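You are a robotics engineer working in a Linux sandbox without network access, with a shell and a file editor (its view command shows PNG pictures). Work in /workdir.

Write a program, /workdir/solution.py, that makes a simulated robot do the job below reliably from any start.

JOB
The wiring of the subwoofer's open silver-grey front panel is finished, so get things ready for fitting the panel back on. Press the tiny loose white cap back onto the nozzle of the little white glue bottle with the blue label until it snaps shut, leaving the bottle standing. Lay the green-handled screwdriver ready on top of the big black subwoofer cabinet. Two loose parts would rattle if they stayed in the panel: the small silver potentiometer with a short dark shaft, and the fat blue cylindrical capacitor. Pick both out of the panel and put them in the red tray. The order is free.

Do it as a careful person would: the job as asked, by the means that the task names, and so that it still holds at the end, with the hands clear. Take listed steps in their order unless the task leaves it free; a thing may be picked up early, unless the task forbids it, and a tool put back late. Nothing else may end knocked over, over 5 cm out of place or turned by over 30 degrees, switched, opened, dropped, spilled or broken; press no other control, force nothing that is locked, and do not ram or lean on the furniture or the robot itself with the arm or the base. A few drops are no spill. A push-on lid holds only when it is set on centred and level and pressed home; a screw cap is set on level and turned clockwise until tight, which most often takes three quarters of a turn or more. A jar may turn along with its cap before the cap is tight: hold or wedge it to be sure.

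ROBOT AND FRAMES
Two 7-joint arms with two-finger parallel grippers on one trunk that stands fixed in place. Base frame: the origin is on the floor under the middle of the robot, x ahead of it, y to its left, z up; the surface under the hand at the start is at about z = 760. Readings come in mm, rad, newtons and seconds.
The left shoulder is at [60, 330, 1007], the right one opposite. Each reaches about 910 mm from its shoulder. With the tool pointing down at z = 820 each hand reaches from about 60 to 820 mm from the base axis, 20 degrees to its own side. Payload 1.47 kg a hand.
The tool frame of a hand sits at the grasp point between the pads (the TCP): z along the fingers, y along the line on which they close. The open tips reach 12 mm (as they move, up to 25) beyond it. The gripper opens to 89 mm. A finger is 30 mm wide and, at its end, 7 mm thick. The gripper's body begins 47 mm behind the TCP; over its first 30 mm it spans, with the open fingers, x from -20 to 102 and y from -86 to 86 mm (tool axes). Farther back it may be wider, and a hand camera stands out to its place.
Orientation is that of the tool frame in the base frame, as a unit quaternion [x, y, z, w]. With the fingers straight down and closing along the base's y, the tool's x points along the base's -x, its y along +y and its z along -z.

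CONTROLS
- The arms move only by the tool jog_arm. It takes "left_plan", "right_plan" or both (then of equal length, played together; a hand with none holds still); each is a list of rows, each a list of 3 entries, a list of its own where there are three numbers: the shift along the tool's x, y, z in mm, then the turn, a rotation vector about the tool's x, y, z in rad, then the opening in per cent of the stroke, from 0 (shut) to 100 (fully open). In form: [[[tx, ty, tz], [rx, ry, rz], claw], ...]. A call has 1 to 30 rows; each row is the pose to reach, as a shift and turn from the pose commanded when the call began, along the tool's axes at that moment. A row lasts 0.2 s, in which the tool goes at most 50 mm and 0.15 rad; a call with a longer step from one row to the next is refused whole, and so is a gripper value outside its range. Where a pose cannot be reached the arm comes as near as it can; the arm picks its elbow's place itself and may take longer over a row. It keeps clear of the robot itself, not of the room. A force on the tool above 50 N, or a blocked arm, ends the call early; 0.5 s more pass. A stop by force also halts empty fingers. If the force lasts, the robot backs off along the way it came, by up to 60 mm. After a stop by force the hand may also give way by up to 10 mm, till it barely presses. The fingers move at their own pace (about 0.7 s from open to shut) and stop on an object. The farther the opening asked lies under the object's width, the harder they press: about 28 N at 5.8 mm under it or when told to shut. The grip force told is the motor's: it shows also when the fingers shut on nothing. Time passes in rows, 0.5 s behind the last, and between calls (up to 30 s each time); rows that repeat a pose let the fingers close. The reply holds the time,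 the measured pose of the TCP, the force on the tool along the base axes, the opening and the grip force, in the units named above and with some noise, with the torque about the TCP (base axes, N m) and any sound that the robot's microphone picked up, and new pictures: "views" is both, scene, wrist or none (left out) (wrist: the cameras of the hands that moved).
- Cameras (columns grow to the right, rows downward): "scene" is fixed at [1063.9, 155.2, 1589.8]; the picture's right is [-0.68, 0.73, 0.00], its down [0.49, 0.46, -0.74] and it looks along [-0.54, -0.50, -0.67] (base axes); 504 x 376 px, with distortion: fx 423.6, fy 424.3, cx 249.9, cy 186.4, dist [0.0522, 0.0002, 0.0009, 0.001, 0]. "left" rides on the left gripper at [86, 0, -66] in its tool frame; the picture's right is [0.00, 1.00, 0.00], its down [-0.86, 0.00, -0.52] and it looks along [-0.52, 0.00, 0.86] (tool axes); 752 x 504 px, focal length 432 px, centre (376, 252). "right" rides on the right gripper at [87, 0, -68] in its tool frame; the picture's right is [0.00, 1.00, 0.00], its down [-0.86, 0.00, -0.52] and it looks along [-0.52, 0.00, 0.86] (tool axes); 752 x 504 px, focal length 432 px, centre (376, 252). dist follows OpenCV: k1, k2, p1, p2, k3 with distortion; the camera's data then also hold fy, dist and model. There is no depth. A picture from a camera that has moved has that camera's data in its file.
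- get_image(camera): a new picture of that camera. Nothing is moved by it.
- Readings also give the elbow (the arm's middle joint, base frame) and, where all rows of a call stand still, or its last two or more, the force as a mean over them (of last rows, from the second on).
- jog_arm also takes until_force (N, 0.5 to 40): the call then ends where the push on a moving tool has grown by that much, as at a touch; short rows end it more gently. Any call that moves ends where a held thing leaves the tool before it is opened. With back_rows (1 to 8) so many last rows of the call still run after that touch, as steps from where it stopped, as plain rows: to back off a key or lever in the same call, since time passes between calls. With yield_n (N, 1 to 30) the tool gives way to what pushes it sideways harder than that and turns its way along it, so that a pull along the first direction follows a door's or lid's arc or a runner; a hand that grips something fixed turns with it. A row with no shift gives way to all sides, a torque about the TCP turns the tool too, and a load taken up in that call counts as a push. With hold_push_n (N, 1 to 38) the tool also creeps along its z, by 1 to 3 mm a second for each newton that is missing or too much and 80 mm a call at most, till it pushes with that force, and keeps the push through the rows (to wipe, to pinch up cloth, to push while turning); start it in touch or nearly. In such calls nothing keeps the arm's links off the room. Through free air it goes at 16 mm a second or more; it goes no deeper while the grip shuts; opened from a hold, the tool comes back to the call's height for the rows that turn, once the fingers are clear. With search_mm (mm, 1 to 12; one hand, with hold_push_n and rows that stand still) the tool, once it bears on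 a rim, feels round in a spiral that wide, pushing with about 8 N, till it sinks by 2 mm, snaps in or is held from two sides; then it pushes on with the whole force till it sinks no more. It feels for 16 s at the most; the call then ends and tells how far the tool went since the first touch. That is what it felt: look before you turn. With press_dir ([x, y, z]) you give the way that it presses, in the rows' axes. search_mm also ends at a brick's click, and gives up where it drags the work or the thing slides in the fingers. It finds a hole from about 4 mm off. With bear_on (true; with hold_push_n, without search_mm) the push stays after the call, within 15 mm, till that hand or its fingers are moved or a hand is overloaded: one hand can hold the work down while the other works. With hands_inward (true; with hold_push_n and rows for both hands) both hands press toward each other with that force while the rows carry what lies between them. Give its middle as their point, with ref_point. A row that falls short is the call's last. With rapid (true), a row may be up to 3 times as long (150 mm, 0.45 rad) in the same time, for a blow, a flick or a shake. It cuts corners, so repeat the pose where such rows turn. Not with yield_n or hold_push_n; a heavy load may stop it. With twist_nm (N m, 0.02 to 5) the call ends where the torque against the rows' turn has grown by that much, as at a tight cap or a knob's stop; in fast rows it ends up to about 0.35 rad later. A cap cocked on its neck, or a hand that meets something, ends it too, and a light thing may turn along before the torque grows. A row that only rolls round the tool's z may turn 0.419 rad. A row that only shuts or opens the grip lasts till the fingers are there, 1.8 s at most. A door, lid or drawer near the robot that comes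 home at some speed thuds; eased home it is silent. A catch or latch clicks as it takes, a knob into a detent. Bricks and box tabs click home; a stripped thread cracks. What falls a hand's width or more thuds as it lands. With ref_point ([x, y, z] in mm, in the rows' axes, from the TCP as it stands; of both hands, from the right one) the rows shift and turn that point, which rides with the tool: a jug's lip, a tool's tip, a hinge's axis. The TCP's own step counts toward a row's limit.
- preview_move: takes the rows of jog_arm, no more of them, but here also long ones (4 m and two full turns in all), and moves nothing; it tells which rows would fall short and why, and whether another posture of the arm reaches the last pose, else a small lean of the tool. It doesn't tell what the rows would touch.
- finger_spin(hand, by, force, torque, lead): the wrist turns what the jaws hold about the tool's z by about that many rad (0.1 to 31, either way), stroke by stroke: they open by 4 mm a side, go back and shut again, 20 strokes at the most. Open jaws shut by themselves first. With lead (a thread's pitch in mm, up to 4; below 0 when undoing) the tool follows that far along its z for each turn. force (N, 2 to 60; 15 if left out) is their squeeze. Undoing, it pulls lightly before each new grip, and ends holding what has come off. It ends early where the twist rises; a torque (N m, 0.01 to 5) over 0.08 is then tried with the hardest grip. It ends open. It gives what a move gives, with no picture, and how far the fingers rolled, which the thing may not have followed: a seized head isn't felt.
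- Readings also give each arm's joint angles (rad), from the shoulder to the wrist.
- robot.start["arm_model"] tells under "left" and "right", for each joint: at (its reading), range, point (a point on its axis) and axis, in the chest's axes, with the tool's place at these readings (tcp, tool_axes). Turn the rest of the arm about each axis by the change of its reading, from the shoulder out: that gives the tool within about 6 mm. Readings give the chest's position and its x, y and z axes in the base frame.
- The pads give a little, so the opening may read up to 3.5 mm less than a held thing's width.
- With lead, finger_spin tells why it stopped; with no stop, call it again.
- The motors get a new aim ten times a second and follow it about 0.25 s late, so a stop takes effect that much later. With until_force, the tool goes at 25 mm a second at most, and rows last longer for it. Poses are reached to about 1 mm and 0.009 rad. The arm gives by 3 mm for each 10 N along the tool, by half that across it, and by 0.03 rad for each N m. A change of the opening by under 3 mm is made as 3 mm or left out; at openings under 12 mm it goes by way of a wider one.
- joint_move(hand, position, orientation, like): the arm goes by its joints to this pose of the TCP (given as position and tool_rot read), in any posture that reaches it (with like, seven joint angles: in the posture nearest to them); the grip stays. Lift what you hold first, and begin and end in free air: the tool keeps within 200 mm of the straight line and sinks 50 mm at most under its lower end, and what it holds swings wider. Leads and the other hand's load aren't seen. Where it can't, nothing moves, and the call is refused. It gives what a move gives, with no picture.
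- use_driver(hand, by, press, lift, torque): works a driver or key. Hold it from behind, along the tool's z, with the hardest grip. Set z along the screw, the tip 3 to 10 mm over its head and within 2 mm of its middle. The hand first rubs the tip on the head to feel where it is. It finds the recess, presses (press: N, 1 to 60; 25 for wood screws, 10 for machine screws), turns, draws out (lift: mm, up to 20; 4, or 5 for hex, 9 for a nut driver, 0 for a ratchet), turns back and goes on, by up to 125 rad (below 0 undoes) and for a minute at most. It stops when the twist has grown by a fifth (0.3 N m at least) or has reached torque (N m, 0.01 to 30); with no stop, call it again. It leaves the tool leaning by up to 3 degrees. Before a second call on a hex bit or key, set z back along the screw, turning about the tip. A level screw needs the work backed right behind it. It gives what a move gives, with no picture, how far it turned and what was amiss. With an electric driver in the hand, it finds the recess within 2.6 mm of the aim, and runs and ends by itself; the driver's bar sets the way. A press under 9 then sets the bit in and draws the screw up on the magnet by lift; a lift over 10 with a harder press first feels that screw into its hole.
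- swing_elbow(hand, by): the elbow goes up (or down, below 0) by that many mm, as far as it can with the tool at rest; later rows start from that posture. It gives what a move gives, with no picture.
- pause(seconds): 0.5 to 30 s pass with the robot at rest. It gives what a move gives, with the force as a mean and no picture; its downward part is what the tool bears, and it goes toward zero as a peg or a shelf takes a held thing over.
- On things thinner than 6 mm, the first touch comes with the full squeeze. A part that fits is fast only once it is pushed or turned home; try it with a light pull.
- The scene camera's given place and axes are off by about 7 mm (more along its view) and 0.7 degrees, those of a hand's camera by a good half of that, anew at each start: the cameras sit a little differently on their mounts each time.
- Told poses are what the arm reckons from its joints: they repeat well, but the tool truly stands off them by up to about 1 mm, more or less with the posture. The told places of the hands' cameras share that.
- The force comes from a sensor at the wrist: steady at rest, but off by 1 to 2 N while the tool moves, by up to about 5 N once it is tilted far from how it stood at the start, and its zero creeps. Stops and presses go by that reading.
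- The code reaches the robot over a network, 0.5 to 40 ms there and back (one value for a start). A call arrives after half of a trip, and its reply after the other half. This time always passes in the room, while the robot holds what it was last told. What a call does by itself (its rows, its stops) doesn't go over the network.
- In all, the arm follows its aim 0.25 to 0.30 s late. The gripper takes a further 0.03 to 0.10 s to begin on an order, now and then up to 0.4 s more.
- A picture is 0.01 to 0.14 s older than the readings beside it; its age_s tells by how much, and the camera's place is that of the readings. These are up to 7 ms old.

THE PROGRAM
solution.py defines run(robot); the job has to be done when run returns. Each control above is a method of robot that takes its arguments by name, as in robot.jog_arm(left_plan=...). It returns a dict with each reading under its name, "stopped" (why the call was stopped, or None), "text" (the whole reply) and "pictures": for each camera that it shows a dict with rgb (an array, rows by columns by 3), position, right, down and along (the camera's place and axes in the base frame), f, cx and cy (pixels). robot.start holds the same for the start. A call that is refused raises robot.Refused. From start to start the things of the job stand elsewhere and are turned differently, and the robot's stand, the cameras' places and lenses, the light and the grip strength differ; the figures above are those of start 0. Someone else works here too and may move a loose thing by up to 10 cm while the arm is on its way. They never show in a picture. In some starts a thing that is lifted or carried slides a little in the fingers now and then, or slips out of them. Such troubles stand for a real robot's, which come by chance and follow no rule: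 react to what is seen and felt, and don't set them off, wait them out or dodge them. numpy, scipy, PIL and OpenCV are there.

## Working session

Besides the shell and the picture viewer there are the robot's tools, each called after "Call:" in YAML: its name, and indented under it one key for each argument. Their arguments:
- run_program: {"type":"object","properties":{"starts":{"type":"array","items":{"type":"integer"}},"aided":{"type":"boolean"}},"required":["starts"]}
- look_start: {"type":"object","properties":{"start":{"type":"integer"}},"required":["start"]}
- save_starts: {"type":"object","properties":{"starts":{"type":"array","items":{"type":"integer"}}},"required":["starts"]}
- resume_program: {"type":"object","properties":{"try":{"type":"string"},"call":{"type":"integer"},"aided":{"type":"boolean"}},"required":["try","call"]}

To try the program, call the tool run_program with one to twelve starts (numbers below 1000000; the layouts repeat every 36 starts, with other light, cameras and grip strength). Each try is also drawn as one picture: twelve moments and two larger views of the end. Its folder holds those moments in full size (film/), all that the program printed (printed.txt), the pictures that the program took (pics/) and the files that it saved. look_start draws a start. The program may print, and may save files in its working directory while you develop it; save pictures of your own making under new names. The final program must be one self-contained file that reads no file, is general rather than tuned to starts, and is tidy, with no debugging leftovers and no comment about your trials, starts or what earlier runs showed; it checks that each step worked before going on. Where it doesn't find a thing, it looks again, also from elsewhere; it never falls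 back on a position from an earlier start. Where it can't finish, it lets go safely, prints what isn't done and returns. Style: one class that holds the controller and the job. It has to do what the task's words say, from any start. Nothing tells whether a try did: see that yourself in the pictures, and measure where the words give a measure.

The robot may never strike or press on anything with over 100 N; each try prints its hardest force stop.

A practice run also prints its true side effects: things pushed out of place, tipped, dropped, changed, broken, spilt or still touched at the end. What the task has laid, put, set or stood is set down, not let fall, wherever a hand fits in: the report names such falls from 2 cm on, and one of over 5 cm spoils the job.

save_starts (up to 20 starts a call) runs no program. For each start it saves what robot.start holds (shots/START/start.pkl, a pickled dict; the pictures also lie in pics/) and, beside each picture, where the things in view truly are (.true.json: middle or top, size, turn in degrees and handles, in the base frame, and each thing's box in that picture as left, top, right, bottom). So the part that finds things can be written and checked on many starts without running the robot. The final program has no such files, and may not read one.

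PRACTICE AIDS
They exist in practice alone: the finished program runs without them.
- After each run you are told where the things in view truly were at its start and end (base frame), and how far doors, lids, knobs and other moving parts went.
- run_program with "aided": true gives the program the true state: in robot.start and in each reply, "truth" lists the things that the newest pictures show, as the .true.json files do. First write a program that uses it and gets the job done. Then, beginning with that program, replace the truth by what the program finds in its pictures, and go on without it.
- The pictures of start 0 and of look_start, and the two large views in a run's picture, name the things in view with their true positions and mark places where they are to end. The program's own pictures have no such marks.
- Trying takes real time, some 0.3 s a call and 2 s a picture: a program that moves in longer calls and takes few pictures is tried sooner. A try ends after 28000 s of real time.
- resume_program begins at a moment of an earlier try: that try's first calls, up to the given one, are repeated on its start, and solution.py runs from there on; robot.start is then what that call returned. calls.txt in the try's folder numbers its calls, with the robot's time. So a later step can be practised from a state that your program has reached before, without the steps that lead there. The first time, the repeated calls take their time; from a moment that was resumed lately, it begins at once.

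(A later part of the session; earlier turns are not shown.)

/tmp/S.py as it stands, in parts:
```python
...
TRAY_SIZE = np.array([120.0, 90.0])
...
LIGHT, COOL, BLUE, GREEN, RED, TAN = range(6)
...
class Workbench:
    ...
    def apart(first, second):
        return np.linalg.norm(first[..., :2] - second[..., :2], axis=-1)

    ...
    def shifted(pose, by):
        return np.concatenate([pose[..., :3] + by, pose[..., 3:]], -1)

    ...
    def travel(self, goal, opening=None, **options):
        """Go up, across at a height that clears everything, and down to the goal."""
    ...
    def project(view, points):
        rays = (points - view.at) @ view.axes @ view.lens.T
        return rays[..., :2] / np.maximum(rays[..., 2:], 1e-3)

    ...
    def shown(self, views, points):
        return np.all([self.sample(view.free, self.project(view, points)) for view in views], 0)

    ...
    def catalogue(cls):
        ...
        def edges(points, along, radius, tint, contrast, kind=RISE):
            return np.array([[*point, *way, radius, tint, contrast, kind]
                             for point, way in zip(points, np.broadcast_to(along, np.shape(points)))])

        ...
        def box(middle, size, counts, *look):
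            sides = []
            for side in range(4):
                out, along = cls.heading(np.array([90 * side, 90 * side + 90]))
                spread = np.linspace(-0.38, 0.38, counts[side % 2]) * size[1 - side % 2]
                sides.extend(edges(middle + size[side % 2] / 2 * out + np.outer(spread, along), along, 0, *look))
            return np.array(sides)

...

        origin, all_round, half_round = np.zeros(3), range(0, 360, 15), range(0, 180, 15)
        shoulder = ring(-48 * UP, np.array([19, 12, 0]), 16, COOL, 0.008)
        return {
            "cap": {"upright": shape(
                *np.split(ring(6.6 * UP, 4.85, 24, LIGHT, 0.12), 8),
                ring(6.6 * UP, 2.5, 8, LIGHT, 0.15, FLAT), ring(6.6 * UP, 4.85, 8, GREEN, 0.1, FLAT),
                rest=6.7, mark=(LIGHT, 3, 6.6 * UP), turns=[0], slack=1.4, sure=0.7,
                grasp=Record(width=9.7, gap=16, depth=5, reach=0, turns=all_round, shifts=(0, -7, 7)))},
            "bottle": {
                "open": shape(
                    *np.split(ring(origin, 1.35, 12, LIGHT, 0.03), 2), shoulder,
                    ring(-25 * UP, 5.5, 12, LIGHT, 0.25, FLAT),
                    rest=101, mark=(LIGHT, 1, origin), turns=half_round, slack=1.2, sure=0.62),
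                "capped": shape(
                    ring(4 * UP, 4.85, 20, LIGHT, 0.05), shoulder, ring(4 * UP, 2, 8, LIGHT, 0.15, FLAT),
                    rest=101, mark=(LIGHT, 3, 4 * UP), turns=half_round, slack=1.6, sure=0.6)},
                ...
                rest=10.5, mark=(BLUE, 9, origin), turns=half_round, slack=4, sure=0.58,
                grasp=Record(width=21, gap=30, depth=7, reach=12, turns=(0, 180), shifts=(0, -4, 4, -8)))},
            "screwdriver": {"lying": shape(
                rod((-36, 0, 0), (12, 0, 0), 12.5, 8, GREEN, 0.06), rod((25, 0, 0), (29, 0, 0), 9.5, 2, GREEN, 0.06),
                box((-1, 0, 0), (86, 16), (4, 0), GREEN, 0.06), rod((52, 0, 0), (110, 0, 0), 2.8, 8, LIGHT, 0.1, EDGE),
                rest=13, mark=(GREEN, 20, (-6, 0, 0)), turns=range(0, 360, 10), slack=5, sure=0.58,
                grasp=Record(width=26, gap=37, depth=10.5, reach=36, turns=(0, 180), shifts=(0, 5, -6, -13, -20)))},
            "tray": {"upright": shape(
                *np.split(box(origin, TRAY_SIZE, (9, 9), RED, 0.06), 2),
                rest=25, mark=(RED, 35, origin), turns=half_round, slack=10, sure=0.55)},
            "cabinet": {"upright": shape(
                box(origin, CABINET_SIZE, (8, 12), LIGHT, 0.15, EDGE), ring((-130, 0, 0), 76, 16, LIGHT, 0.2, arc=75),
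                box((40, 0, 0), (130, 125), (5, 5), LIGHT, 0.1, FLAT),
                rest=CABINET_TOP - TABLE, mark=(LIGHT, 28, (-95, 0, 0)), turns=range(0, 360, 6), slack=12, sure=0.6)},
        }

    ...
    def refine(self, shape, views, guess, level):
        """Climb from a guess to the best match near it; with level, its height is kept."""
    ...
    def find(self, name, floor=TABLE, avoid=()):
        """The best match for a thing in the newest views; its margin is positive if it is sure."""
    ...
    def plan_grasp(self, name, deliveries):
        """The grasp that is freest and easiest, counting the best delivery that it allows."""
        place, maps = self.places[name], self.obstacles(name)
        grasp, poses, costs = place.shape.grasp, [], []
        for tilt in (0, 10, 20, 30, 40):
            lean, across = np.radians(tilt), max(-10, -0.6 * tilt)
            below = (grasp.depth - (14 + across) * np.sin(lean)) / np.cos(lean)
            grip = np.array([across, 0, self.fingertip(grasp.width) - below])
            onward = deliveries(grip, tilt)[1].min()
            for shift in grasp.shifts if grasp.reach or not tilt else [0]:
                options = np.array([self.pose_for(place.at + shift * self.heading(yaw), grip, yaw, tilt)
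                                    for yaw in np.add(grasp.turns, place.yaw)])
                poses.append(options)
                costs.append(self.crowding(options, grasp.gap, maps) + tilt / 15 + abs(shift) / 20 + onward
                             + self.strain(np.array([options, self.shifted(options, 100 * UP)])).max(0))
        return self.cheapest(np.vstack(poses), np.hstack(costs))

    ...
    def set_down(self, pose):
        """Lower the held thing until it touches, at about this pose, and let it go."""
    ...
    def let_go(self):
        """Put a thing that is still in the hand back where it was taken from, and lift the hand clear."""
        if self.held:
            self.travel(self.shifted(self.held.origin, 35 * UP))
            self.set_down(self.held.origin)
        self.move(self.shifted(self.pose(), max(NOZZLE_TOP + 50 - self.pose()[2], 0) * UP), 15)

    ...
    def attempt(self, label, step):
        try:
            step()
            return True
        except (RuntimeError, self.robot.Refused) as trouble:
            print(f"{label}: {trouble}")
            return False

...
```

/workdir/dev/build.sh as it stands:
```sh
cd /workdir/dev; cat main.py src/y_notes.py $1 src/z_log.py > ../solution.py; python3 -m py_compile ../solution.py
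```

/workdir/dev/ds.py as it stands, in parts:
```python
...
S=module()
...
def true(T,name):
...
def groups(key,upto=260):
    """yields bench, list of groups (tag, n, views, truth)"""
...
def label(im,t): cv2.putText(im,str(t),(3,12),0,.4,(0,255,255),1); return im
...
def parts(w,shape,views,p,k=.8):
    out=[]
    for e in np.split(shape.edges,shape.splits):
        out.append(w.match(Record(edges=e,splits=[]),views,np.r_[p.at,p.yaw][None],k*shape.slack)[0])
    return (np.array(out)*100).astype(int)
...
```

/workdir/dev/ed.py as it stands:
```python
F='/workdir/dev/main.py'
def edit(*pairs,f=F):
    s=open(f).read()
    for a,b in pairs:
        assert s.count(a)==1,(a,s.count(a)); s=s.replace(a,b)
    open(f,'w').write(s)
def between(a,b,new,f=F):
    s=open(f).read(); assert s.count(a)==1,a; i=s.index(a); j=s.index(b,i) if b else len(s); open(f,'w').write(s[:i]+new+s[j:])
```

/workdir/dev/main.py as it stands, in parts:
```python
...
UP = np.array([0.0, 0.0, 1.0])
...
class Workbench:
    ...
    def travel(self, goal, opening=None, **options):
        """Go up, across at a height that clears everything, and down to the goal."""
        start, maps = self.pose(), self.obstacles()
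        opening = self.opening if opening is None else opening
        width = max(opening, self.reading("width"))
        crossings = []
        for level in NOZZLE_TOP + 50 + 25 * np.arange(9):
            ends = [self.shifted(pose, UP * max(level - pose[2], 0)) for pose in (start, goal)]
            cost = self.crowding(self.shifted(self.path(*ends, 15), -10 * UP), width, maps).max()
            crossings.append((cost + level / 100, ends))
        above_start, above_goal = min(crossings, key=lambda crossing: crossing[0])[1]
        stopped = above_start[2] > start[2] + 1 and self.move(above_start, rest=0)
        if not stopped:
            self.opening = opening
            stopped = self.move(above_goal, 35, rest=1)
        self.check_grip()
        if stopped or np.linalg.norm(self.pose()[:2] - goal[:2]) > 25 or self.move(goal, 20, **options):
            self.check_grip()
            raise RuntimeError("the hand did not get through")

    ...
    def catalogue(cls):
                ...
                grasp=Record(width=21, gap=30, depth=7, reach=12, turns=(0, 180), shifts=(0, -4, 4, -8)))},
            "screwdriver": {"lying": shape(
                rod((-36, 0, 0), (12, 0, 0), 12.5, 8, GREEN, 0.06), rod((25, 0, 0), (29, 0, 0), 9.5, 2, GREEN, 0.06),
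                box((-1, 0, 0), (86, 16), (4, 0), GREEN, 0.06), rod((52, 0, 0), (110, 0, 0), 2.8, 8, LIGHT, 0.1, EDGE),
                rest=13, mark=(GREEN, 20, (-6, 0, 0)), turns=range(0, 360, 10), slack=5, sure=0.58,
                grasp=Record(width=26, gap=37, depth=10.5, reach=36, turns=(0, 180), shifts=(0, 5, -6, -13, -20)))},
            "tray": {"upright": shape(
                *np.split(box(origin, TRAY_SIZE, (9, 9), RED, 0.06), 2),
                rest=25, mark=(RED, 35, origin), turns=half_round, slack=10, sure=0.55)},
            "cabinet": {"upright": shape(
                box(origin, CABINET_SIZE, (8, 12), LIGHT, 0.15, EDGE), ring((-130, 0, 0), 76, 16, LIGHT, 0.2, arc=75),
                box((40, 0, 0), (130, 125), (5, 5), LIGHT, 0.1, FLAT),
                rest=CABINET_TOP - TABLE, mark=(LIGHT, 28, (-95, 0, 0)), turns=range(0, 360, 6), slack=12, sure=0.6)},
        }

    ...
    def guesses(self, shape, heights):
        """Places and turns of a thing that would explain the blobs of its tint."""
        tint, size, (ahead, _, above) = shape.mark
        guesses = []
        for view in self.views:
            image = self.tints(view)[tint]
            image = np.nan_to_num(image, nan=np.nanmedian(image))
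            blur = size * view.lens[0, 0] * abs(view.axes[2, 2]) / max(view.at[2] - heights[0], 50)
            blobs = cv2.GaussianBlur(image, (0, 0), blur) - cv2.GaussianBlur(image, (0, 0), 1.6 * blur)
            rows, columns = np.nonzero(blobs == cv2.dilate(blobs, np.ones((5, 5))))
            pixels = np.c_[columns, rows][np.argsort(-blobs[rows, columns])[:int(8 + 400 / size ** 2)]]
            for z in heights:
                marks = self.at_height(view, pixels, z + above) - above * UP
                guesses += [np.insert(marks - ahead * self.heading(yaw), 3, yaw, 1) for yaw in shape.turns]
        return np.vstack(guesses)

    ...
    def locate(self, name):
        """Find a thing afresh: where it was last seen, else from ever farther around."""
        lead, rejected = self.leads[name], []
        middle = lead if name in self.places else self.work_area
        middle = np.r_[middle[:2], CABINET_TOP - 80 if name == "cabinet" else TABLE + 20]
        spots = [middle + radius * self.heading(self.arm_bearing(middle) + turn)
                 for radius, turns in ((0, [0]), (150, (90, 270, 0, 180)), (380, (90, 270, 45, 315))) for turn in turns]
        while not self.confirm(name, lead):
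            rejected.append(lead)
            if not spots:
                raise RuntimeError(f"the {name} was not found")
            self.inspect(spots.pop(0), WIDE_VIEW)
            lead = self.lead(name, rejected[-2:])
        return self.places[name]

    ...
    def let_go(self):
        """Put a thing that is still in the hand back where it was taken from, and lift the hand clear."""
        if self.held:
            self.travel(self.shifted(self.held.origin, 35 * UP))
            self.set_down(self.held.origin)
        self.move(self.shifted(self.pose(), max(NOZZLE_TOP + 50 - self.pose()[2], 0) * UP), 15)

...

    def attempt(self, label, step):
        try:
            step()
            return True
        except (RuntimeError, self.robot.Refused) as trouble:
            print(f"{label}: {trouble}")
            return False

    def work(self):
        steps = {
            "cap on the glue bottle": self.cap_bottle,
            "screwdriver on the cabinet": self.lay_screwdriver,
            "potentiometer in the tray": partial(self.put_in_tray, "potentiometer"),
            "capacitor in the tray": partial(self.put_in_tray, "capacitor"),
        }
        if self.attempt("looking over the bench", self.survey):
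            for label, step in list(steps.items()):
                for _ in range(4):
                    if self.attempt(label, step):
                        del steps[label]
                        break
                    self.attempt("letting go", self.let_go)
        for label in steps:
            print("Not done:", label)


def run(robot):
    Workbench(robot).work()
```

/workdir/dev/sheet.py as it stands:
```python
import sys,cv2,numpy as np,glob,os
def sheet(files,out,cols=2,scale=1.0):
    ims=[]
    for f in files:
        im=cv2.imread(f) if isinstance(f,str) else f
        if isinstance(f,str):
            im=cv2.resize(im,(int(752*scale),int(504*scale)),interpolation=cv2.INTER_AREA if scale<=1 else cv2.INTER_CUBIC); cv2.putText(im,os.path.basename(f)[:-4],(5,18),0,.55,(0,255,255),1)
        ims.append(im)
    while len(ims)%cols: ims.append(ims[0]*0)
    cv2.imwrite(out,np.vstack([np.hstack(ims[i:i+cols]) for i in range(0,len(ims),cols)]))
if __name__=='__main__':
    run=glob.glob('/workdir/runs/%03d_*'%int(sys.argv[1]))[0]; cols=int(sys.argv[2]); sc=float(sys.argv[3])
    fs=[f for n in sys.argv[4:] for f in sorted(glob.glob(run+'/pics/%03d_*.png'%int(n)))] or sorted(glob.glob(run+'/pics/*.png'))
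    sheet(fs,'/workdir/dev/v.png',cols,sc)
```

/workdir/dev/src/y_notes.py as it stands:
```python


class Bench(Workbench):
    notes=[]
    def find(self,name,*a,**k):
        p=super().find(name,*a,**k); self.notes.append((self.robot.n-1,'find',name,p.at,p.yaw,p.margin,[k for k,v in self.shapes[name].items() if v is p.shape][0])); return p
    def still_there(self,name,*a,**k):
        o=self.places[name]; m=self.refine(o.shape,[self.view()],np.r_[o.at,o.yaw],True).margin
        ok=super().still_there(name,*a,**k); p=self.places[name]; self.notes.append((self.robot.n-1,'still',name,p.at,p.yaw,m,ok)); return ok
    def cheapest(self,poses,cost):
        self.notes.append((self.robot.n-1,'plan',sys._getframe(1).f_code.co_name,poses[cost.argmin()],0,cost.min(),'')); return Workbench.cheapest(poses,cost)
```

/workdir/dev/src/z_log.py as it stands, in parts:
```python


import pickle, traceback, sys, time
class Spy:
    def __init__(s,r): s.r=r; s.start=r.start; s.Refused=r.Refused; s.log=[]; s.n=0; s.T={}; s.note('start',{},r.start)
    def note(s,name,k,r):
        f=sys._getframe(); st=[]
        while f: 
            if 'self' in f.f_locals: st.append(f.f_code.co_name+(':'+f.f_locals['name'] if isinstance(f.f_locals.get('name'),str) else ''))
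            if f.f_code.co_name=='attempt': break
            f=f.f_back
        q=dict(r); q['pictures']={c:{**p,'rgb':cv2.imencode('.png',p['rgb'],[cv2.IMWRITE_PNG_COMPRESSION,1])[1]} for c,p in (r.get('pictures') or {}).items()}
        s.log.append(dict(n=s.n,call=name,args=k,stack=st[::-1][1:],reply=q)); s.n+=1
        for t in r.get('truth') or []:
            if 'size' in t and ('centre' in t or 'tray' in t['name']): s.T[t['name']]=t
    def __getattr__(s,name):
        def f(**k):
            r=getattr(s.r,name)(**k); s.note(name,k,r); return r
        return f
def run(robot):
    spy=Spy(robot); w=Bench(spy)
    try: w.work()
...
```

```bash
cd /workdir/dev && python3 - <<'E'
from ed import *
edit(('for shift in grasp.shifts if grasp.reach or not tilt else [0]:','for shift in grasp.shifts:'),('turns=all_round, shifts=(0, -7, 7)','turns=all_round, shifts=[0]'))
E
cat > t.py <<'E'
from ds import *
ims=[]
for k in ('9:15','9:16','9:18','9:19'):
    w,G=groups(k,600); row=[]
    for g in G[1:]:
        if 'put_in_tray' not in g.tag: continue
        t=true(g.T,'tray'); t.at[2]=785
        if not w.shown(g.views,t.at[None])[0]: continue
        sh=w.shapes['tray']['upright']; p=w.refine(sh,g.views,np.r_[t.at,t.yaw],True)
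        print(k,g.n,g.tag[-40:],len(g.views),p.at-t.at,'%.0f %.2f'%(p.yaw-t.yaw,p.margin),parts(w,sh,g.views,p))
        im=g.views[0].rgb[...,::-1].copy()
        turn=S.Rotation.from_rotvec(p.yaw*S.UP,degrees=True).as_matrix().T
        for q in w.project(g.views[0],p.at+sh.edges[:,:3]@turn): cv2.circle(im,tuple(map(int,q)),3,(255,255,0),-1)
        row.append(label(cv2.resize(im,None,fx=.5,fy=.5,interpolation=cv2.INTER_AREA),'%s %d %.2f'%(k,g.n,p.margin)))
    ims.append(np.hstack(row[:1]+row[-4:]))
cv2.imwrite('v.png',np.vstack(ims))
E
python3 t.py
```

```text
9:15 76 iometer/locate:tray/confirm:tray/inspect 3 [0.1 0.  0. ] 3 0.17 [66 84]
9:15 80 iometer/locate:tray/confirm:tray/inspect 3 [-0.1  0.   0. ] 0 0.11 [59 81]
9:15 95 put_in_tray:potentiometer 1 [-4.6 -6.7  0. ] 8 -0.04 [75 40]
9:15 97 iometer/locate:tray/confirm:tray/inspect 3 [-0.1  1.4  0. ] 0 0.12 [61 80]
9:15 107 entiometer/confirm:potentiometer/inspect 3 [0.6 0.1 0. ] -4 0.27 [81 81]
9:15 122 put_in_tray:capacitor 1 [-3.3 -5.3  0. ] 6 -0.03 [62 48]
9:15 124 pacitor/locate:tray/confirm:tray/inspect 3 [-0.7 -2.   0. ] 0 0.19 [73 74]
9:15 134 cate:capacitor/confirm:capacitor/inspect 3 [0.  1.4 0. ] -1 0.14 [62 83]
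9:15 138 pacitor/locate:tray/confirm:tray/inspect 3 [-1.4  1.4  0. ] 0 0.10 [57 82]
9:15 142 is_in_tray:capacitor/locate:tray/inspect 3 [-1.4  0.7  0. ] 1 0.11 [59 80]
9:15 146 pacitor/locate:tray/confirm:tray/inspect 3 [-1.4 -1.9  0. ] 1 0.11 [57 86]
9:15 150 is_in_tray:capacitor/locate:tray/inspect 3 [0.7 2.  0. ] -2 0.22 [78 76]
9:15 158 is_in_tray:capacitor/locate:tray/inspect 3 [-0.6 -2.1  0. ] 1 0.14 [64 80]
9:15 162 pacitor/locate:tray/confirm:tray/inspect 3 [-0.1  0.   0. ] -3 0.21 [74 78]
9:15 166 pacitor/locate:tray/confirm:tray/inspect 3 [-4.6  0.   0. ] 1 0.16 [64 86]
9:15 170 is_in_tray:capacitor/locate:tray/inspect 3 [-1.3  2.6  0. ] 2 0.13 [61 85]
9:15 174 pacitor/locate:tray/confirm:tray/inspect 3 [-0.6  0.7  0. ] 3 0.13 [61 83]
9:15 178 is_in_tray:capacitor/locate:tray/inspect 3 [-2. -2.  0.] -2 0.23 [77 77]
9:15 182 pacitor/locate:tray/confirm:tray/inspect 3 [ 2.  -4.1  0. ] -3 0.10 [56 84]
9:15 186 pacitor/locate:tray/confirm:tray/inspect 3 [-0.1  0.   0. ] -2 0.21 [74 78]
9:15 212 cate:capacitor/confirm:capacitor/inspect 3 [-0.7  1.4  0. ] -1 0.15 [64 84]
9:15 216 pacitor/locate:tray/confirm:tray/inspect 3 [-1.4  2.   0. ] -0 0.11 [59 81]
9:15 220 is_in_tray:capacitor/locate:tray/inspect 3 [-1.4  0.7  0. ] 0 0.12 [60 80]
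9:15 224 pacitor/locate:tray/confirm:tray/inspect 3 [-2.  0.  0.] 4 0.19 [68 84]
9:15 228 is_in_tray:capacitor/locate:tray/inspect 3 [-0.7  2.7  0. ] -1 0.21 [75 76]
9:15 236 is_in_tray:capacitor/locate:tray/inspect 3 [-0.6 -2.1  0. ] 1 0.14 [63 80]
9:15 240 pacitor/locate:tray/confirm:tray/inspect 3 [-0.7  0.   0. ] -3 0.19 [72 79]
9:15 244 pacitor/locate:tray/confirm:tray/inspect 3 [-0.7 -1.3  0. ] -5 0.13 [60 85]
9:15 248 is_in_tray:capacitor/locate:tray/inspect 3 [-1.3  2.6  0. ] 3 0.14 [62 85]
9:15 252 pacitor/locate:tray/confirm:tray/inspect 3 [-0.7  0.7  0. ] 1 0.12 [59 83]
9:15 256 is_in_tray:capacitor/locate:tray/inspect 3 [-4.1  0.1  0. ] -1 0.16 [67 77]
9:15 260 pacitor/locate:tray/confirm:tray/inspect 3 [ 1.4 -4.   0. ] -3 0.10 [56 85]
9:15 264 pacitor/locate:tray/confirm:tray/inspect 3 [-0.1  0.   0. ] -2 0.20 [74 78]
9:15 290 cate:capacitor/confirm:capacitor/inspect 3 [-2.1  1.4  0. ] 2 0.10 [55 85]
9:15 294 pacitor/locate:tray/confirm:tray/inspect 3 [-1.4  1.4  0. ] -0 0.12 [59 82]
9:15 298 is_in_tray:capacitor/locate:tray/inspect 3 [-1.4  0.7  0. ] 0 0.12 [61 80]
9:15 302 pacitor/locate:tray/confirm:tray/inspect 3 [-0.7  0.1  0. ] 0 0.11 [57 85]
9:15 306 is_in_tray:capacitor/locate:tray/inspect 3 [-0.7  2.   0. ] -1 0.22 [76 76]
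9:15 314 is_in_tray:capacitor/locate:tray/inspect 3 [-1.3 -2.7  0. ] 3 0.15 [65 80]
9:15 318 pacitor/locate:tray/confirm:tray/inspect 3 [-0.1  0.   0. ] -2 0.21 [74 78]
9:15 322 pacitor/locate:tray/confirm:tray/inspect 3 [ 0.  -2.6  0. ] -3 0.10 [56 84]
9:15 326 is_in_tray:capacitor/locate:tray/inspect 3 [-1.3  2.6  0. ] 2 0.13 [60 85]
9:15 330 pacitor/locate:tray/confirm:tray/inspect 3 [-4.6  0.   0. ] 0 0.22 [72 86]
9:15 334 pacitor/locate:tray/confirm:tray/inspect 3 [ 0.  -0.7  0. ] -1 0.15 [65 80]
9:15 338 is_in_tray:capacitor/locate:tray/inspect 3 [-2. -2.  0.] -3 0.22 [77 77]
9:15 366 pacitor/locate:tray/confirm:tray/inspect 3 [-2.   7.4  0. ] -1 0.16 [67 80]
9:15 374 pacitor/locate:tray/confirm:tray/inspect 3 [-1.3  0.7  0. ] 3 0.17 [66 84]
9:15 378 pacitor/locate:tray/confirm:tray/inspect 3 [-0.1 -0.7  0. ] 0 0.14 [63 80]
9:15 383 cate:capacitor/confirm:capacitor/inspect 3 [-0.7  0.7  0. ] -1 0.15 [63 84]
9:15 387 pacitor/locate:tray/confirm:tray/inspect 3 [-0.7  1.4  0. ] 0 0.13 [62 81]
9:15 391 is_in_tray:capacitor/locate:tray/inspect 3 [-1.4  0.7  0. ] 0 0.11 [59 80]
9:15 395 pacitor/locate:tray/confirm:tray/inspect 3 [ 0.  -1.9  0. ] -1 0.12 [58 85]
9:15 399 is_in_tray:capacitor/locate:tray/inspect 3 [0. 2. 0.] -2 0.22 [78 76]
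9:15 407 is_in_tray:capacitor/locate:tray/inspect 3 [-0.6 -2.1  0. ] 1 0.14 [64 80]
9:15 411 pacitor/locate:tray/confirm:tray/inspect 3 [-0.7  0.   0. ] -2 0.20 [73 78]
9:15 415 pacitor/locate:tray/confirm:tray/inspect 3 [-3.9  0.   0. ] 2 0.16 [64 85]
9:15 419 is_in_tray:capacitor/locate:tray/inspect 3 [-1.3  2.   0. ] 2 0.12 [58 85]
9:15 423 pacitor/locate:tray/confirm:tray/inspect 3 [-1.3  0.6  0. ] 3 0.14 [62 83]
9:15 427 is_in_tray:capacitor/locate:tray/inspect 3 [-4.   0.7  0. ] 0 0.11 [61 77]
9:15 431 pacitor/locate:tray/confirm:tray/inspect 3 [ 2. -2.  0.] -3 0.07 [52 84]
9:15 435 pacitor/locate:tray/confirm:tray/inspect 3 [-1.4  0.7  0. ] -3 0.18 [69 80]
9:15 459 pacitor/locate:tray/confirm:tray/inspect 3 [-2.7  7.3  0. ] -1 0.17 [67 81]
9:15 467 pacitor/locate:tray/confirm:tray/inspect 3 [-2.7  0.6  0. ] 3 0.18 [68 85]
9:15 471 pacitor/locate:tray/confirm:tray/inspect 3 [ 0.  -0.7  0. ] -1 0.16 [67 80]
9:16 79 iometer/locate:tray/confirm:tray/inspect 3 [0.6 2.  0. ] 1 0.14 [63 81]
9:16 95 put_in_tray:potentiometer 1 [ 0.1 -0.6  0. ] 4 0.09 [58 77]
9:16 104 entiometer/confirm:potentiometer/inspect 3 [1.3 1.3 0. ] -1 0.26 [81 80]
9:16 120 put_in_tray:capacitor 1 [1.4 1.9 0. ] 3 0.12 [61 79]
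9:16 129 cate:capacitor/confirm:capacitor/inspect 3 [-0.1  1.4  0. ] 2 0.08 [53 84]
9:16 133 pacitor/locate:tray/confirm:tray/inspect 3 [ 1.3 -0.7  0. ] -3 0.23 [76 79]
9:16 137 is_in_tray:capacitor/locate:tray/inspect 3 [0.6 1.4 0. ] 0 0.09 [56 80]
9:16 141 pacitor/locate:tray/confirm:tray/inspect 3 [-2.  -0.1  0. ] 0 0.16 [63 85]
9:16 145 pacitor/locate:tray/confirm:tray/inspect 3 [-0.1  2.   0. ] 1 0.07 [54 81]
9:16 149 is_in_tray:capacitor/locate:tray/inspect 3 [2. 2. 0.] -2 0.22 [77 76]
9:16 157 is_in_tray:capacitor/locate:tray/inspect 3 [ 2.1 -2.1  0. ] 1 0.12 [61 80]
9:16 161 pacitor/locate:tray/confirm:tray/inspect 3 [0.6 2.7 0. ] 0 0.08 [55 81]
9:16 165 is_in_tray:capacitor/locate:tray/inspect 3 [0.7 2.  0. ] 1 0.13 [59 86]
9:16 169 pacitor/locate:tray/confirm:tray/inspect 3 [0.7 0.6 0. ] 3 0.12 [59 83]
9:16 173 is_in_tray:capacitor/locate:tray/inspect 3 [-0.7 -2.6  0. ] -3 0.22 [77 78]
9:16 177 pacitor/locate:tray/confirm:tray/inspect 3 [ 2.6 -1.3  0. ] -4 0.14 [62 85]
9:16 181 pacitor/locate:tray/confirm:tray/inspect 3 [0. 2. 0.] -1 0.18 [70 79]
9:16 213 pacitor/locate:tray/confirm:tray/inspect 3 [0.  1.3 0. ] 4 0.20 [71 83]
9:16 217 pacitor/locate:tray/confirm:tray/inspect 3 [2. 0. 0.] -2 0.22 [75 79]
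9:16 222 cate:capacitor/confirm:capacitor/inspect 3 [-0.7  0.1  0. ] 2 0.09 [54 85]
9:16 226 pacitor/locate:tray/confirm:tray/inspect 3 [0.6 2.  0. ] -1 0.12 [61 81]
9:16 230 is_in_tray:capacitor/locate:tray/inspect 3 [1.3 1.4 0. ] 0 0.12 [62 79]
9:16 234 pacitor/locate:tray/confirm:tray/inspect 3 [-1.3  0.7  0. ] 0 0.15 [63 85]
9:16 238 pacitor/locate:tray/confirm:tray/inspect 3 [2. 0. 0.] -2 0.23 [76 79]
9:16 242 is_in_tray:capacitor/locate:tray/inspect 3 [2. 2. 0.] -2 0.22 [77 76]
9:16 250 is_in_tray:capacitor/locate:tray/inspect 3 [ 2.1 -2.1  0. ] 1 0.13 [62 80]
9:16 254 pacitor/locate:tray/confirm:tray/inspect 3 [0.6 1.3 0. ] -1 0.13 [62 81]
9:16 258 is_in_tray:capacitor/locate:tray/inspect 3 [0.7 2.  0. ] 1 0.12 [58 86]
9:16 262 pacitor/locate:tray/confirm:tray/inspect 3 [1.3 0.1 0. ] 3 0.12 [59 82]
9:16 266 is_in_tray:capacitor/locate:tray/inspect 3 [ 0.  -2.6  0. ] -2 0.22 [76 78]
9:16 270 pacitor/locate:tray/confirm:tray/inspect 3 [ 2.  -1.9  0. ] -1 0.11 [56 86]
9:16 274 pacitor/locate:tray/confirm:tray/inspect 3 [0.  2.7 0. ] -1 0.17 [68 79]
9:16 306 pacitor/locate:tray/confirm:tray/inspect 3 [0.7 0.6 0. ] 4 0.16 [65 83]
9:16 310 pacitor/locate:tray/confirm:tray/inspect 3 [2.  0.7 0. ] -2 0.22 [76 79]
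9:16 315 cate:capacitor/confirm:capacitor/inspect 3 [-0.7  0.1  0. ] 0 0.12 [59 86]
9:16 319 pacitor/locate:tray/confirm:tray/inspect 3 [2.  0.7 0. ] -2 0.22 [76 79]
9:16 323 is_in_tray:capacitor/locate:tray/inspect 3 [0.6 2.1 0. ] 0 0.08 [55 80]
9:16 327 pacitor/locate:tray/confirm:tray/inspect 3 [0.  0.6 0. ] 3 0.16 [65 85]
9:16 331 is_in_tray:capacitor/locate:tray/inspect 3 [1.3 3.4 0. ] -1 0.18 [71 76]
9:16 339 is_in_tray:capacitor/locate:tray/inspect 3 [ 2.1 -2.1  0. ] 1 0.13 [62 80]
9:16 343 pacitor/locate:tray/confirm:tray/inspect 3 [0.  1.3 0. ] -3 0.23 [76 79]
9:16 347 pacitor/locate:tray/confirm:tray/inspect 3 [-3.3  0.   0. ] 0 0.16 [63 86]
9:16 351 is_in_tray:capacitor/locate:tray/inspect 3 [0.7 1.9 0. ] 1 0.12 [58 86]
9:16 355 pacitor/locate:tray/confirm:tray/inspect 3 [0.  1.3 0. ] 3 0.19 [69 83]
9:16 359 pacitor/locate:tray/confirm:tray/inspect 3 [0.  2.1 0. ] 0 0.08 [55 81]
9:16 363 is_in_tray:capacitor/locate:tray/inspect 3 [-0.7 -1.9  0. ] -3 0.22 [76 78]
9:16 367 pacitor/locate:tray/confirm:tray/inspect 3 [1.3 8.  0. ] 0 0.09 [69 61]
9:16 371 pacitor/locate:tray/confirm:tray/inspect 3 [0. 2. 0.] -2 0.18 [70 79]
9:16 403 pacitor/locate:tray/confirm:tray/inspect 3 [0.  0.6 0. ] 3 0.16 [65 84]
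9:16 407 pacitor/locate:tray/confirm:tray/inspect 3 [2. 0. 0.] -2 0.22 [75 79]
9:16 412 cate:capacitor/confirm:capacitor/inspect 3 [-0.1  1.3  0. ] -1 0.10 [56 84]
9:16 416 pacitor/locate:tray/confirm:tray/inspect 3 [0.6 2.7 0. ] 1 0.09 [56 81]
9:16 420 is_in_tray:capacitor/locate:tray/inspect 3 [0.6 1.4 0. ] 0 0.08 [56 80]
9:16 424 pacitor/locate:tray/confirm:tray/inspect 3 [-1.3  0.6  0. ] -1 0.14 [61 85]
9:16 428 pacitor/locate:tray/confirm:tray/inspect 3 [2. 0. 0.] -2 0.22 [76 79]
9:16 432 is_in_tray:capacitor/locate:tray/inspect 3 [1.3 2.  0. ] -3 0.22 [77 76]
9:16 440 is_in_tray:capacitor/locate:tray/inspect 3 [ 2.1 -2.1  0. ] 1 0.11 [60 80]
9:16 444 pacitor/locate:tray/confirm:tray/inspect 3 [0.  2.7 0. ] -1 0.16 [66 79]
9:16 448 is_in_tray:capacitor/locate:tray/inspect 3 [0.7 2.  0. ] 1 0.12 [59 86]
9:16 452 pacitor/locate:tray/confirm:tray/inspect 3 [0.  1.3 0. ] 3 0.19 [69 83]
9:16 456 pacitor/locate:tray/confirm:tray/inspect 3 [2.  0.7 0. ] -2 0.22 [75 79]
9:16 460 is_in_tray:capacitor/locate:tray/inspect 3 [ 0.  -2.6  0. ] -1 0.22 [76 78]
9:16 464 pacitor/locate:tray/confirm:tray/inspect 3 [2.7 7.3 0. ] 1 0.11 [78 60]
9:16 468 pacitor/locate:tray/confirm:tray/inspect 3 [0.  2.7 0. ] -1 0.15 [65 79]
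9:16 496 pacitor/locate:tray/confirm:tray/inspect 3 [2.7 0.7 0. ] -1 0.23 [78 78]
9:18 343 iometer/locate:tray/confirm:tray/inspect 3 [-1.4  0.1  0. ] 0 0.13 [62 81]
9:18 359 put_in_tray:potentiometer 1 [-0.1  0.1  0. ] 0 0.10 [60 76]
9:18 367 entiometer/confirm:potentiometer/inspect 3 [-0.7 -0.7  0. ] -3 0.26 [81 80]
9:18 382 put_in_tray:capacitor 1 [-1.3  2.7  0. ] 0 0.27 [84 80]
9:18 391 cate:capacitor/confirm:capacitor/inspect 3 [-2.1  1.4  0. ] 2 0.09 [55 84]
9:18 395 pacitor/locate:tray/confirm:tray/inspect 3 [-1.4  0.1  0. ] 0 0.12 [60 81]
9:18 399 is_in_tray:capacitor/locate:tray/inspect 3 [-1.4 -1.3  0. ] 0 0.12 [61 79]
9:18 403 pacitor/locate:tray/confirm:tray/inspect 3 [-2.  -0.1  0. ] 4 0.19 [69 84]
9:18 407 is_in_tray:capacitor/locate:tray/inspect 3 [0.7 1.3 0. ] -2 0.22 [77 76]
9:18 415 is_in_tray:capacitor/locate:tray/inspect 3 [ 0.  -4.1  0. ] 1 0.14 [63 80]
9:18 419 pacitor/locate:tray/confirm:tray/inspect 3 [-2.   0.7  0. ] -1 0.18 [70 78]
9:18 423 is_in_tray:capacitor/locate:tray/inspect 3 [-0.6  1.3  0. ] 2 0.16 [64 85]
9:18 427 pacitor/locate:tray/confirm:tray/inspect 3 [-2.6  0.   0. ] 3 0.21 [72 84]
9:18 431 is_in_tray:capacitor/locate:tray/inspect 3 [-4. -2.  0.] 0 0.12 [62 77]
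9:18 435 pacitor/locate:tray/confirm:tray/inspect 3 [4. 4. 0.] -2 0.06 [81 52]
9:18 439 pacitor/locate:tray/confirm:tray/inspect 3 [-2.  0.  0.] -1 0.18 [70 78]
9:18 475 pacitor/locate:tray/confirm:tray/inspect 3 [-1.3 -0.7  0. ] 3 0.14 [62 84]
9:18 479 pacitor/locate:tray/confirm:tray/inspect 3 [-1.4  0.7  0. ] -0 0.10 [58 81]
9:18 484 cate:capacitor/confirm:capacitor/inspect 3 [-2.1  1.4  0. ] 2 0.09 [55 84]
9:18 488 pacitor/locate:tray/confirm:tray/inspect 3 [-2.1  0.7  0. ] 2 0.08 [54 82]
9:18 492 is_in_tray:capacitor/locate:tray/inspect 3 [-1.4 -0.6  0. ] 1 0.10 [57 79]
9:18 496 pacitor/locate:tray/confirm:tray/inspect 3 [-2.  -0.7  0. ] 3 0.18 [67 85]
9:18 500 is_in_tray:capacitor/locate:tray/inspect 3 [0.7 1.3 0. ] -2 0.22 [77 76]
9:18 508 is_in_tray:capacitor/locate:tray/inspect 3 [ 0.  -4.1  0. ] 2 0.13 [63 80]
9:18 512 pacitor/locate:tray/confirm:tray/inspect 3 [-2.   0.7  0. ] -1 0.20 [72 78]
9:18 516 is_in_tray:capacitor/locate:tray/inspect 3 [0.7 2.  0. ] 3 0.16 [65 84]
9:18 520 pacitor/locate:tray/confirm:tray/inspect 3 [-2.7 -0.7  0. ] 3 0.21 [72 84]
9:18 524 pacitor/locate:tray/confirm:tray/inspect 3 [-1.4  0.1  0. ] -1 0.14 [64 81]
9:18 528 is_in_tray:capacitor/locate:tray/inspect 3 [-4.7 -1.3  0. ] 0 0.09 [58 77]
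9:18 532 pacitor/locate:tray/confirm:tray/inspect 3 [-2.7  4.6  0. ] 0 0.23 [76 81]
9:18 564 pacitor/locate:tray/confirm:tray/inspect 3 [-1.3 -0.7  0. ] 3 0.16 [65 83]
9:18 569 cate:capacitor/confirm:capacitor/inspect 3 [-2.1  1.4  0. ] 2 0.09 [55 84]
9:18 573 pacitor/locate:tray/confirm:tray/inspect 3 [-2.1  0.1  0. ] 0 0.10 [57 81]
9:18 577 is_in_tray:capacitor/locate:tray/inspect 3 [-1.4 -0.7  0. ] -0 0.12 [61 79]
9:18 581 pacitor/locate:tray/confirm:tray/inspect 3 [-1.3  0.   0. ] 3 0.17 [67 84]
9:18 585 is_in_tray:capacitor/locate:tray/inspect 3 [0.7 1.3 0. ] -2 0.22 [77 76]
9:18 593 is_in_tray:capacitor/locate:tray/inspect 3 [-0.7 -4.1  0. ] 1 0.13 [62 80]
9:18 597 pacitor/locate:tray/confirm:tray/inspect 3 [-2.7  0.7  0. ] -1 0.17 [68 79]
9:19 67 iometer/locate:tray/confirm:tray/inspect 3 [-0.1  0.7  0. ] -2 0.17 [68 81]
9:19 82 put_in_tray:potentiometer 1 [1.3 2.  0. ] 1 0.19 [70 82]
9:19 90 entiometer/confirm:potentiometer/inspect 3 [0.  0.7 0. ] -1 0.15 [64 83]
9:19 105 put_in_tray:capacitor 1 [ 0.  -1.4  0. ] 4 0.14 [63 83]
9:19 113 cate:capacitor/confirm:capacitor/inspect 3 [0.7 2.1 0. ] -3 0.22 [74 81]
9:19 117 pacitor/locate:tray/confirm:tray/inspect 3 [0.6 0.7 0. ] -2 0.17 [69 79]
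9:19 121 is_in_tray:capacitor/locate:tray/inspect 3 [1.3 2.  0. ] 1 0.11 [60 78]
9:19 125 pacitor/locate:tray/confirm:tray/inspect 3 [1.3 3.3 0. ] -0 0.11 [58 83]
9:19 129 is_in_tray:capacitor/locate:tray/inspect 3 [-1.3  4.   0. ] 0 0.15 [66 77]
9:19 133 pacitor/locate:tray/confirm:tray/inspect 3 [-2.7 -2.7  0. ] 1 0.23 [76 81]
9:19 137 is_in_tray:capacitor/locate:tray/inspect 3 [1.3 0.  0. ] -3 0.07 [51 83]
9:19 145 is_in_tray:capacitor/locate:tray/inspect 3 [2.  3.4 0. ] -3 0.23 [77 80]
9:19 149 pacitor/locate:tray/confirm:tray/inspect 3 [0.6 2.1 0. ] 0 0.11 [59 81]
9:19 153 is_in_tray:capacitor/locate:tray/inspect 3 [-2.7  1.9  0. ] 1 0.19 [71 82]
9:19 157 pacitor/locate:tray/confirm:tray/inspect 3 [2.  1.9 0. ] -2 0.08 [54 83]
9:19 194 cate:capacitor/confirm:capacitor/inspect 3 [0.  2.1 0. ] -3 0.21 [73 81]
9:19 198 pacitor/locate:tray/confirm:tray/inspect 3 [0.6 0.7 0. ] -2 0.16 [66 79]
9:19 202 is_in_tray:capacitor/locate:tray/inspect 3 [0.6 2.1 0. ] 1 0.10 [59 79]
9:19 206 pacitor/locate:tray/confirm:tray/inspect 3 [0.6 1.9 0. ] 1 0.09 [55 82]
9:19 210 is_in_tray:capacitor/locate:tray/inspect 3 [-2.  2.  0.] 0 0.18 [71 76]
9:19 214 pacitor/locate:tray/confirm:tray/inspect 3 [-3.3 -4.1  0. ] 0 0.22 [74 80]
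9:19 218 is_in_tray:capacitor/locate:tray/inspect 3 [0.7 0.7 0. ] -4 0.09 [54 84]
9:19 226 is_in_tray:capacitor/locate:tray/inspect 3 [1.3 4.  0. ] -4 0.20 [71 81]
9:19 230 pacitor/locate:tray/confirm:tray/inspect 3 [ 2.  -0.1  0. ] 1 0.11 [59 80]
9:19 234 is_in_tray:capacitor/locate:tray/inspect 3 [-2.7  1.9  0. ] -0 0.17 [67 81]
9:19 275 cate:capacitor/confirm:capacitor/inspect 3 [-0.7  2.1  0. ] -3 0.22 [74 82]
9:19 279 pacitor/locate:tray/confirm:tray/inspect 3 [0.6 0.7 0. ] -1 0.17 [68 79]
9:19 283 is_in_tray:capacitor/locate:tray/inspect 3 [1.3 2.  0. ] 1 0.12 [61 79]
9:19 287 pacitor/locate:tray/confirm:tray/inspect 3 [1.3 2.6 0. ] 3 0.12 [60 82]
9:19 291 is_in_tray:capacitor/locate:tray/inspect 3 [-2.   4.7  0. ] -3 0.17 [68 78]
9:19 295 pacitor/locate:tray/confirm:tray/inspect 3 [-3.3 -2.7  0. ] 1 0.23 [76 81]
9:19 299 is_in_tray:capacitor/locate:tray/inspect 3 [0.7 0.7 0. ] -4 0.08 [53 84]
9:19 307 is_in_tray:capacitor/locate:tray/inspect 3 [2.  4.1 0. ] -3 0.18 [69 81]
9:19 311 pacitor/locate:tray/confirm:tray/inspect 3 [0.6 1.9 0. ] 4 0.13 [61 82]
9:19 315 is_in_tray:capacitor/locate:tray/inspect 3 [-2.7  1.9  0. ] -1 0.17 [67 82]
9:19 360 cate:capacitor/confirm:capacitor/inspect 3 [ 0.7 -0.7  0. ] -2 0.24 [81 77]
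9:19 364 pacitor/locate:tray/confirm:tray/inspect 3 [0.6 0.7 0. ] -2 0.18 [69 79]
9:19 368 is_in_tray:capacitor/locate:tray/inspect 3 [0.6 2.7 0. ] 1 0.11 [59 80]
9:19 372 pacitor/locate:tray/confirm:tray/inspect 3 [1.3 2.  0. ] 3 0.10 [56 83]
9:19 376 is_in_tray:capacitor/locate:tray/inspect 3 [-2.7  4.   0. ] -1 0.16 [68 77]
9:19 380 pacitor/locate:tray/confirm:tray/inspect 3 [-3.3 -2.7  0. ] 1 0.23 [76 81]
9:19 384 is_in_tray:capacitor/locate:tray/inspect 3 [0.  0.7 0. ] -3 0.08 [53 85]
9:19 392 is_in_tray:capacitor/locate:tray/inspect 3 [2.  3.4 0. ] -3 0.21 [73 81]
9:19 396 pacitor/locate:tray/confirm:tray/inspect 3 [-0.1  2.6  0. ] 3 0.15 [64 83]
9:19 400 is_in_tray:capacitor/locate:tray/inspect 3 [-2.7  1.9  0. ] -0 0.17 [68 82]
```

View /workdir/dev/v.png

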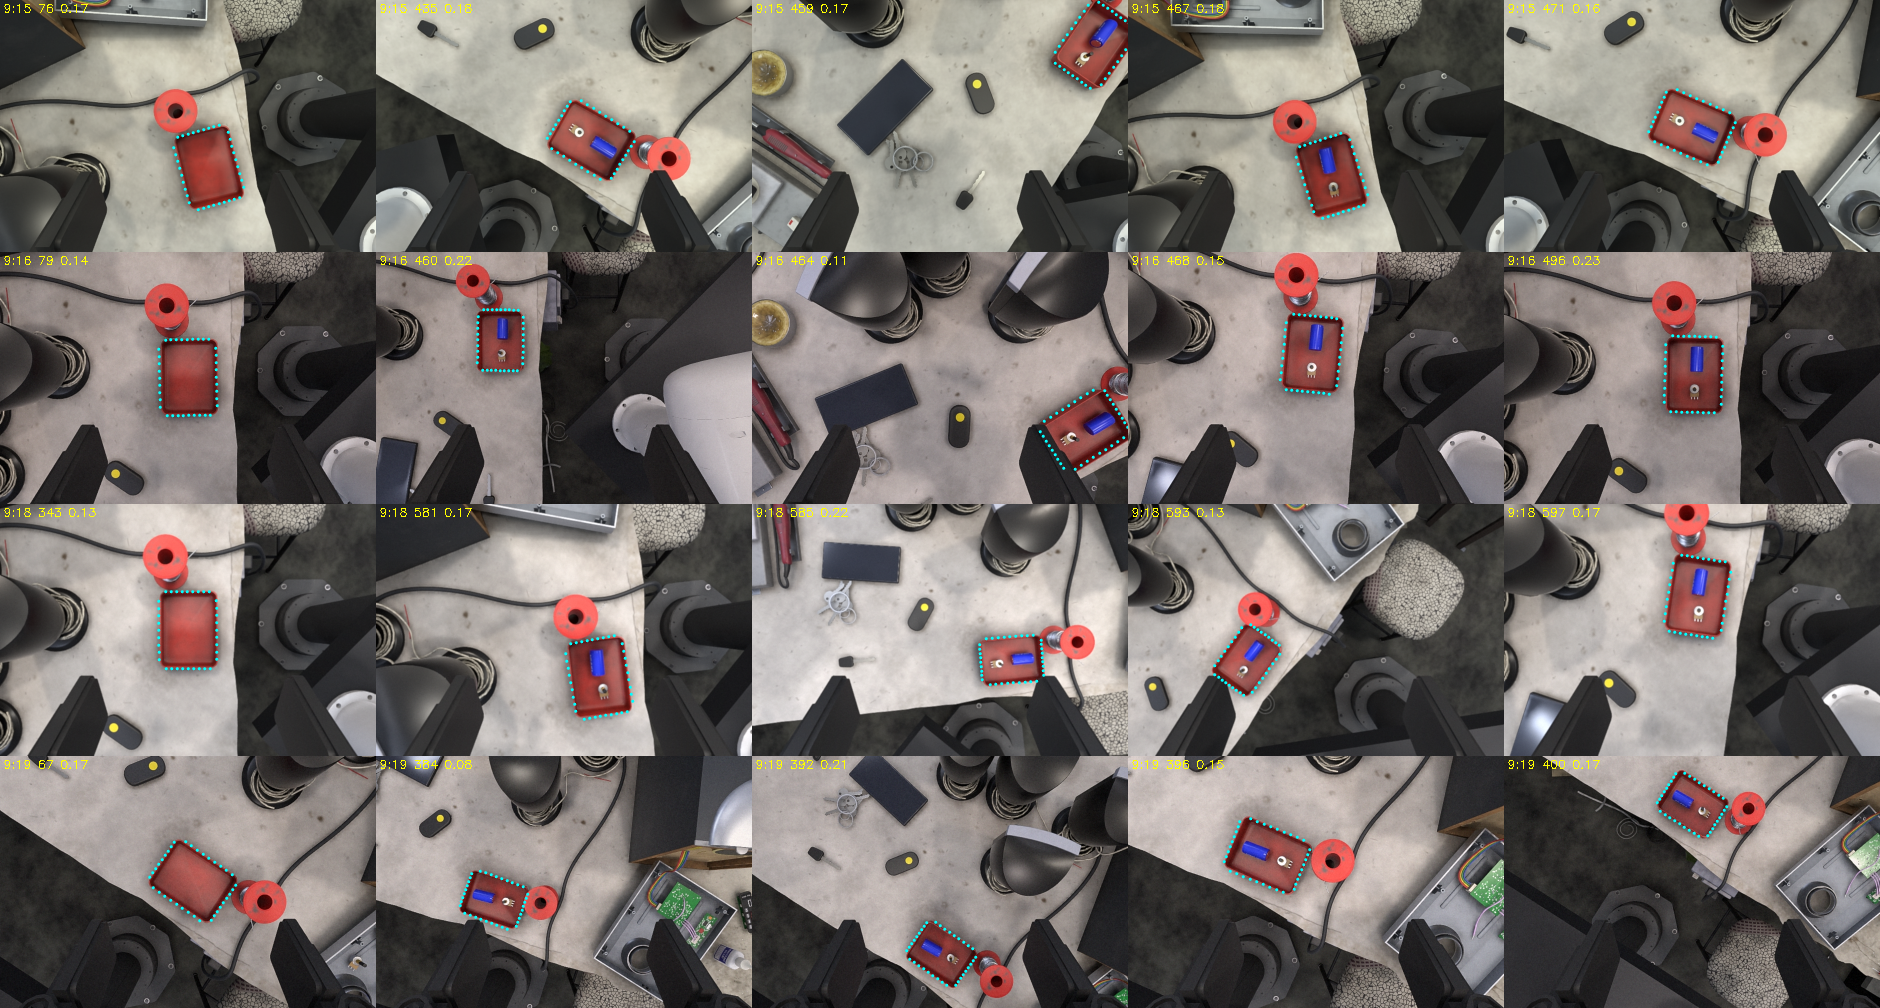

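```bash
cd /workdir/dev && python3 - <<'E'
from ed import *
edit(('box(origin, TRAY_SIZE, (9, 9), RED, 0.06)','box(origin, TRAY_SIZE, (6, 12), RED, 0.08)'))
E
cat > t.py <<'E'
from ds import *
good=[];bad=[];single=[]
for k,n in (('9:15',215),('9:16',215),('9:19',190)):
    w,G=groups(k,n)
    for g in G[1:]:
        t=true(g.T,'tray'); t.at[2]=785; sh=w.shapes['tray']['upright']
        if len(g.views)==1:
            if w.shown(g.views,t.at[None])[0]: single.append(w.refine(sh,g.views,np.r_[t.at,t.yaw],True).margin)
            continue
        w.views=g.views; p=w.find('tray')
        (good if w.apart(p.at,t.at)<12 else bad).append(p.margin)
        if w.apart(p.at,t.at)>12 and (p.margin>-.1 or w.shown(g.views,t.at[None])[0]): print(k,g.n,p.at-t.at,p.margin)
        for v in g.views: del v.tints
np.set_printoptions(precision=2)
print(np.sort(good)[:12],np.sort(bad)[-8:],np.sort(single))
E
time python3 t.py
```

```text
9:15 12 [ 573.2 -325.4    0. ] -0.046612769598575854
9:15 47 [ 571.2 -332.2    0. ] -0.04256469501930915
9:15 72 [ 62.5 -35.5   0. ] -0.09662924880180723
9:16 8 [ 17.2 -16.4   0. ] -0.025639835457080595
9:16 50 [ 63.2 -36.2   0. ] -0.07365087504352957
9:16 75 [ 730.3 -291.     0. ] -0.02769511592896967
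9:16 197 [ 540.4 -587.7    0. ] -0.045973921756963465
9:19 117 [ 14.  -93.3   0. ] -0.2087875441310892
9:19 121 [ 30.9 -76.3   0. ] -0.2555497610855175
9:19 125 [  9.  -59.5   0. ] -0.15637359946810592
9:19 137 [  6.  -61.6   0. ] -0.11489030366368747
9:19 149 [ 16.3 -93.4   0. ] -0.20519248559244851
9:19 157 [  3.9 -52.7   0. ] -0.19680838711376347
[0.1  0.11 0.11 0.11 0.11 0.12 0.12 0.12 0.12 0.12 0.12 0.12] [-0.1  -0.1  -0.07 -0.05 -0.05 -0.04 -0.03 -0.03] [-0.2  -0.13  0.13  0.15  0.16  0.22]
real	1m4.312s
user	0m58.719s
sys	0m1.460s
```

```bash
cd /workdir/dev && python3 - <<'E'
from ed import *
edit(('''            rows, columns = np.nonzero(blobs == cv2.dilate(blobs, np.ones((5, 5))))
            pixels = np.c_[columns, rows][np.argsort(-blobs[rows, columns])[:int(8 + 400 / size ** 2)]]
''','''            peaks = blobs == cv2.dilate(blobs, np.ones((5, 5)))
            grid = ~np.any(np.indices(blobs.shape) % int(0.7 * blur + 1), 0)
            pixels = np.vstack([np.argwhere(spots)[np.argsort(-blobs[spots])[:count], ::-1]
                                for spots, count in ((peaks, 8 + 400 // size ** 2), (grid, 25))])
'''),('slack=10, sure=0.55','slack=10, sure=0.58'))
E
time python3 t.py
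```

```text
9:15 12 [ 576.5 -308.4    0. ] -0.07392178912633363
9:15 47 [ 572.  -331.5    0. ] -0.07378694744248959
9:16 8 [ 15.9 -14.    0. ] -0.058402236244506245
9:16 75 [ 729.7 -290.8    0. ] -0.04179931378741186
9:16 197 [ 541.1 -587.8    0. ] -0.07649756076241643
[0.06 0.07 0.08 0.08 0.08 0.08 0.08 0.08 0.08 0.08 0.08 0.08] [-0.12 -0.12 -0.1  -0.08 -0.07 -0.07 -0.06 -0.04] [-0.23 -0.16  0.1   0.12  0.13  0.19]
real	1m4.708s
user	1m0.918s
sys	0m1.209s
```

```bash
cd /workdir/dev && python3 - <<'E'
from ed import *
edit(('cost + level / 100','cost + level / 50'),('raise RuntimeError(f"the {name} was not found")','raise LookupError(f"the {name} was not found")'))
between('    def attempt(self, label, step):','\n\ndef run(robot)','''    def attempt(self, label, step):
        """Try a step a few times, letting go safely after each failure; true if it worked."""
        for _ in range(4):
            try:
                step()
                return True
            except (RuntimeError, LookupError, self.robot.Refused) as trouble:
                print(f"{label}: {trouble}")
                self.let_go()
                if isinstance(trouble, LookupError):
                    break
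        return False

    def work(self):
        steps = {
            "cap on the glue bottle": self.cap_bottle,
            "screwdriver on the cabinet": self.lay_screwdriver,
            "potentiometer in the tray": partial(self.put_in_tray, "potentiometer"),
            "capacitor in the tray": partial(self.put_in_tray, "capacitor"),
        }
        if self.attempt("looking over the bench", self.survey):
            for _ in range(2):
                steps = {label: step for label, step in steps.items() if not self.attempt(label, step)}
        for label in steps:
            print("Not done:", label)
''')
edit(('''        if self.held:
            self.travel(self.shifted(self.held.origin, 35 * UP))
            self.set_down(self.held.origin)
''','''        for _ in range(3):
            with suppress(RuntimeError):
                if self.held:
                    self.travel(self.shifted(self.held.origin, 35 * UP))
                    self.set_down(self.held.origin)
'''))
E
sh build.sh
```

```text
(no output)
```

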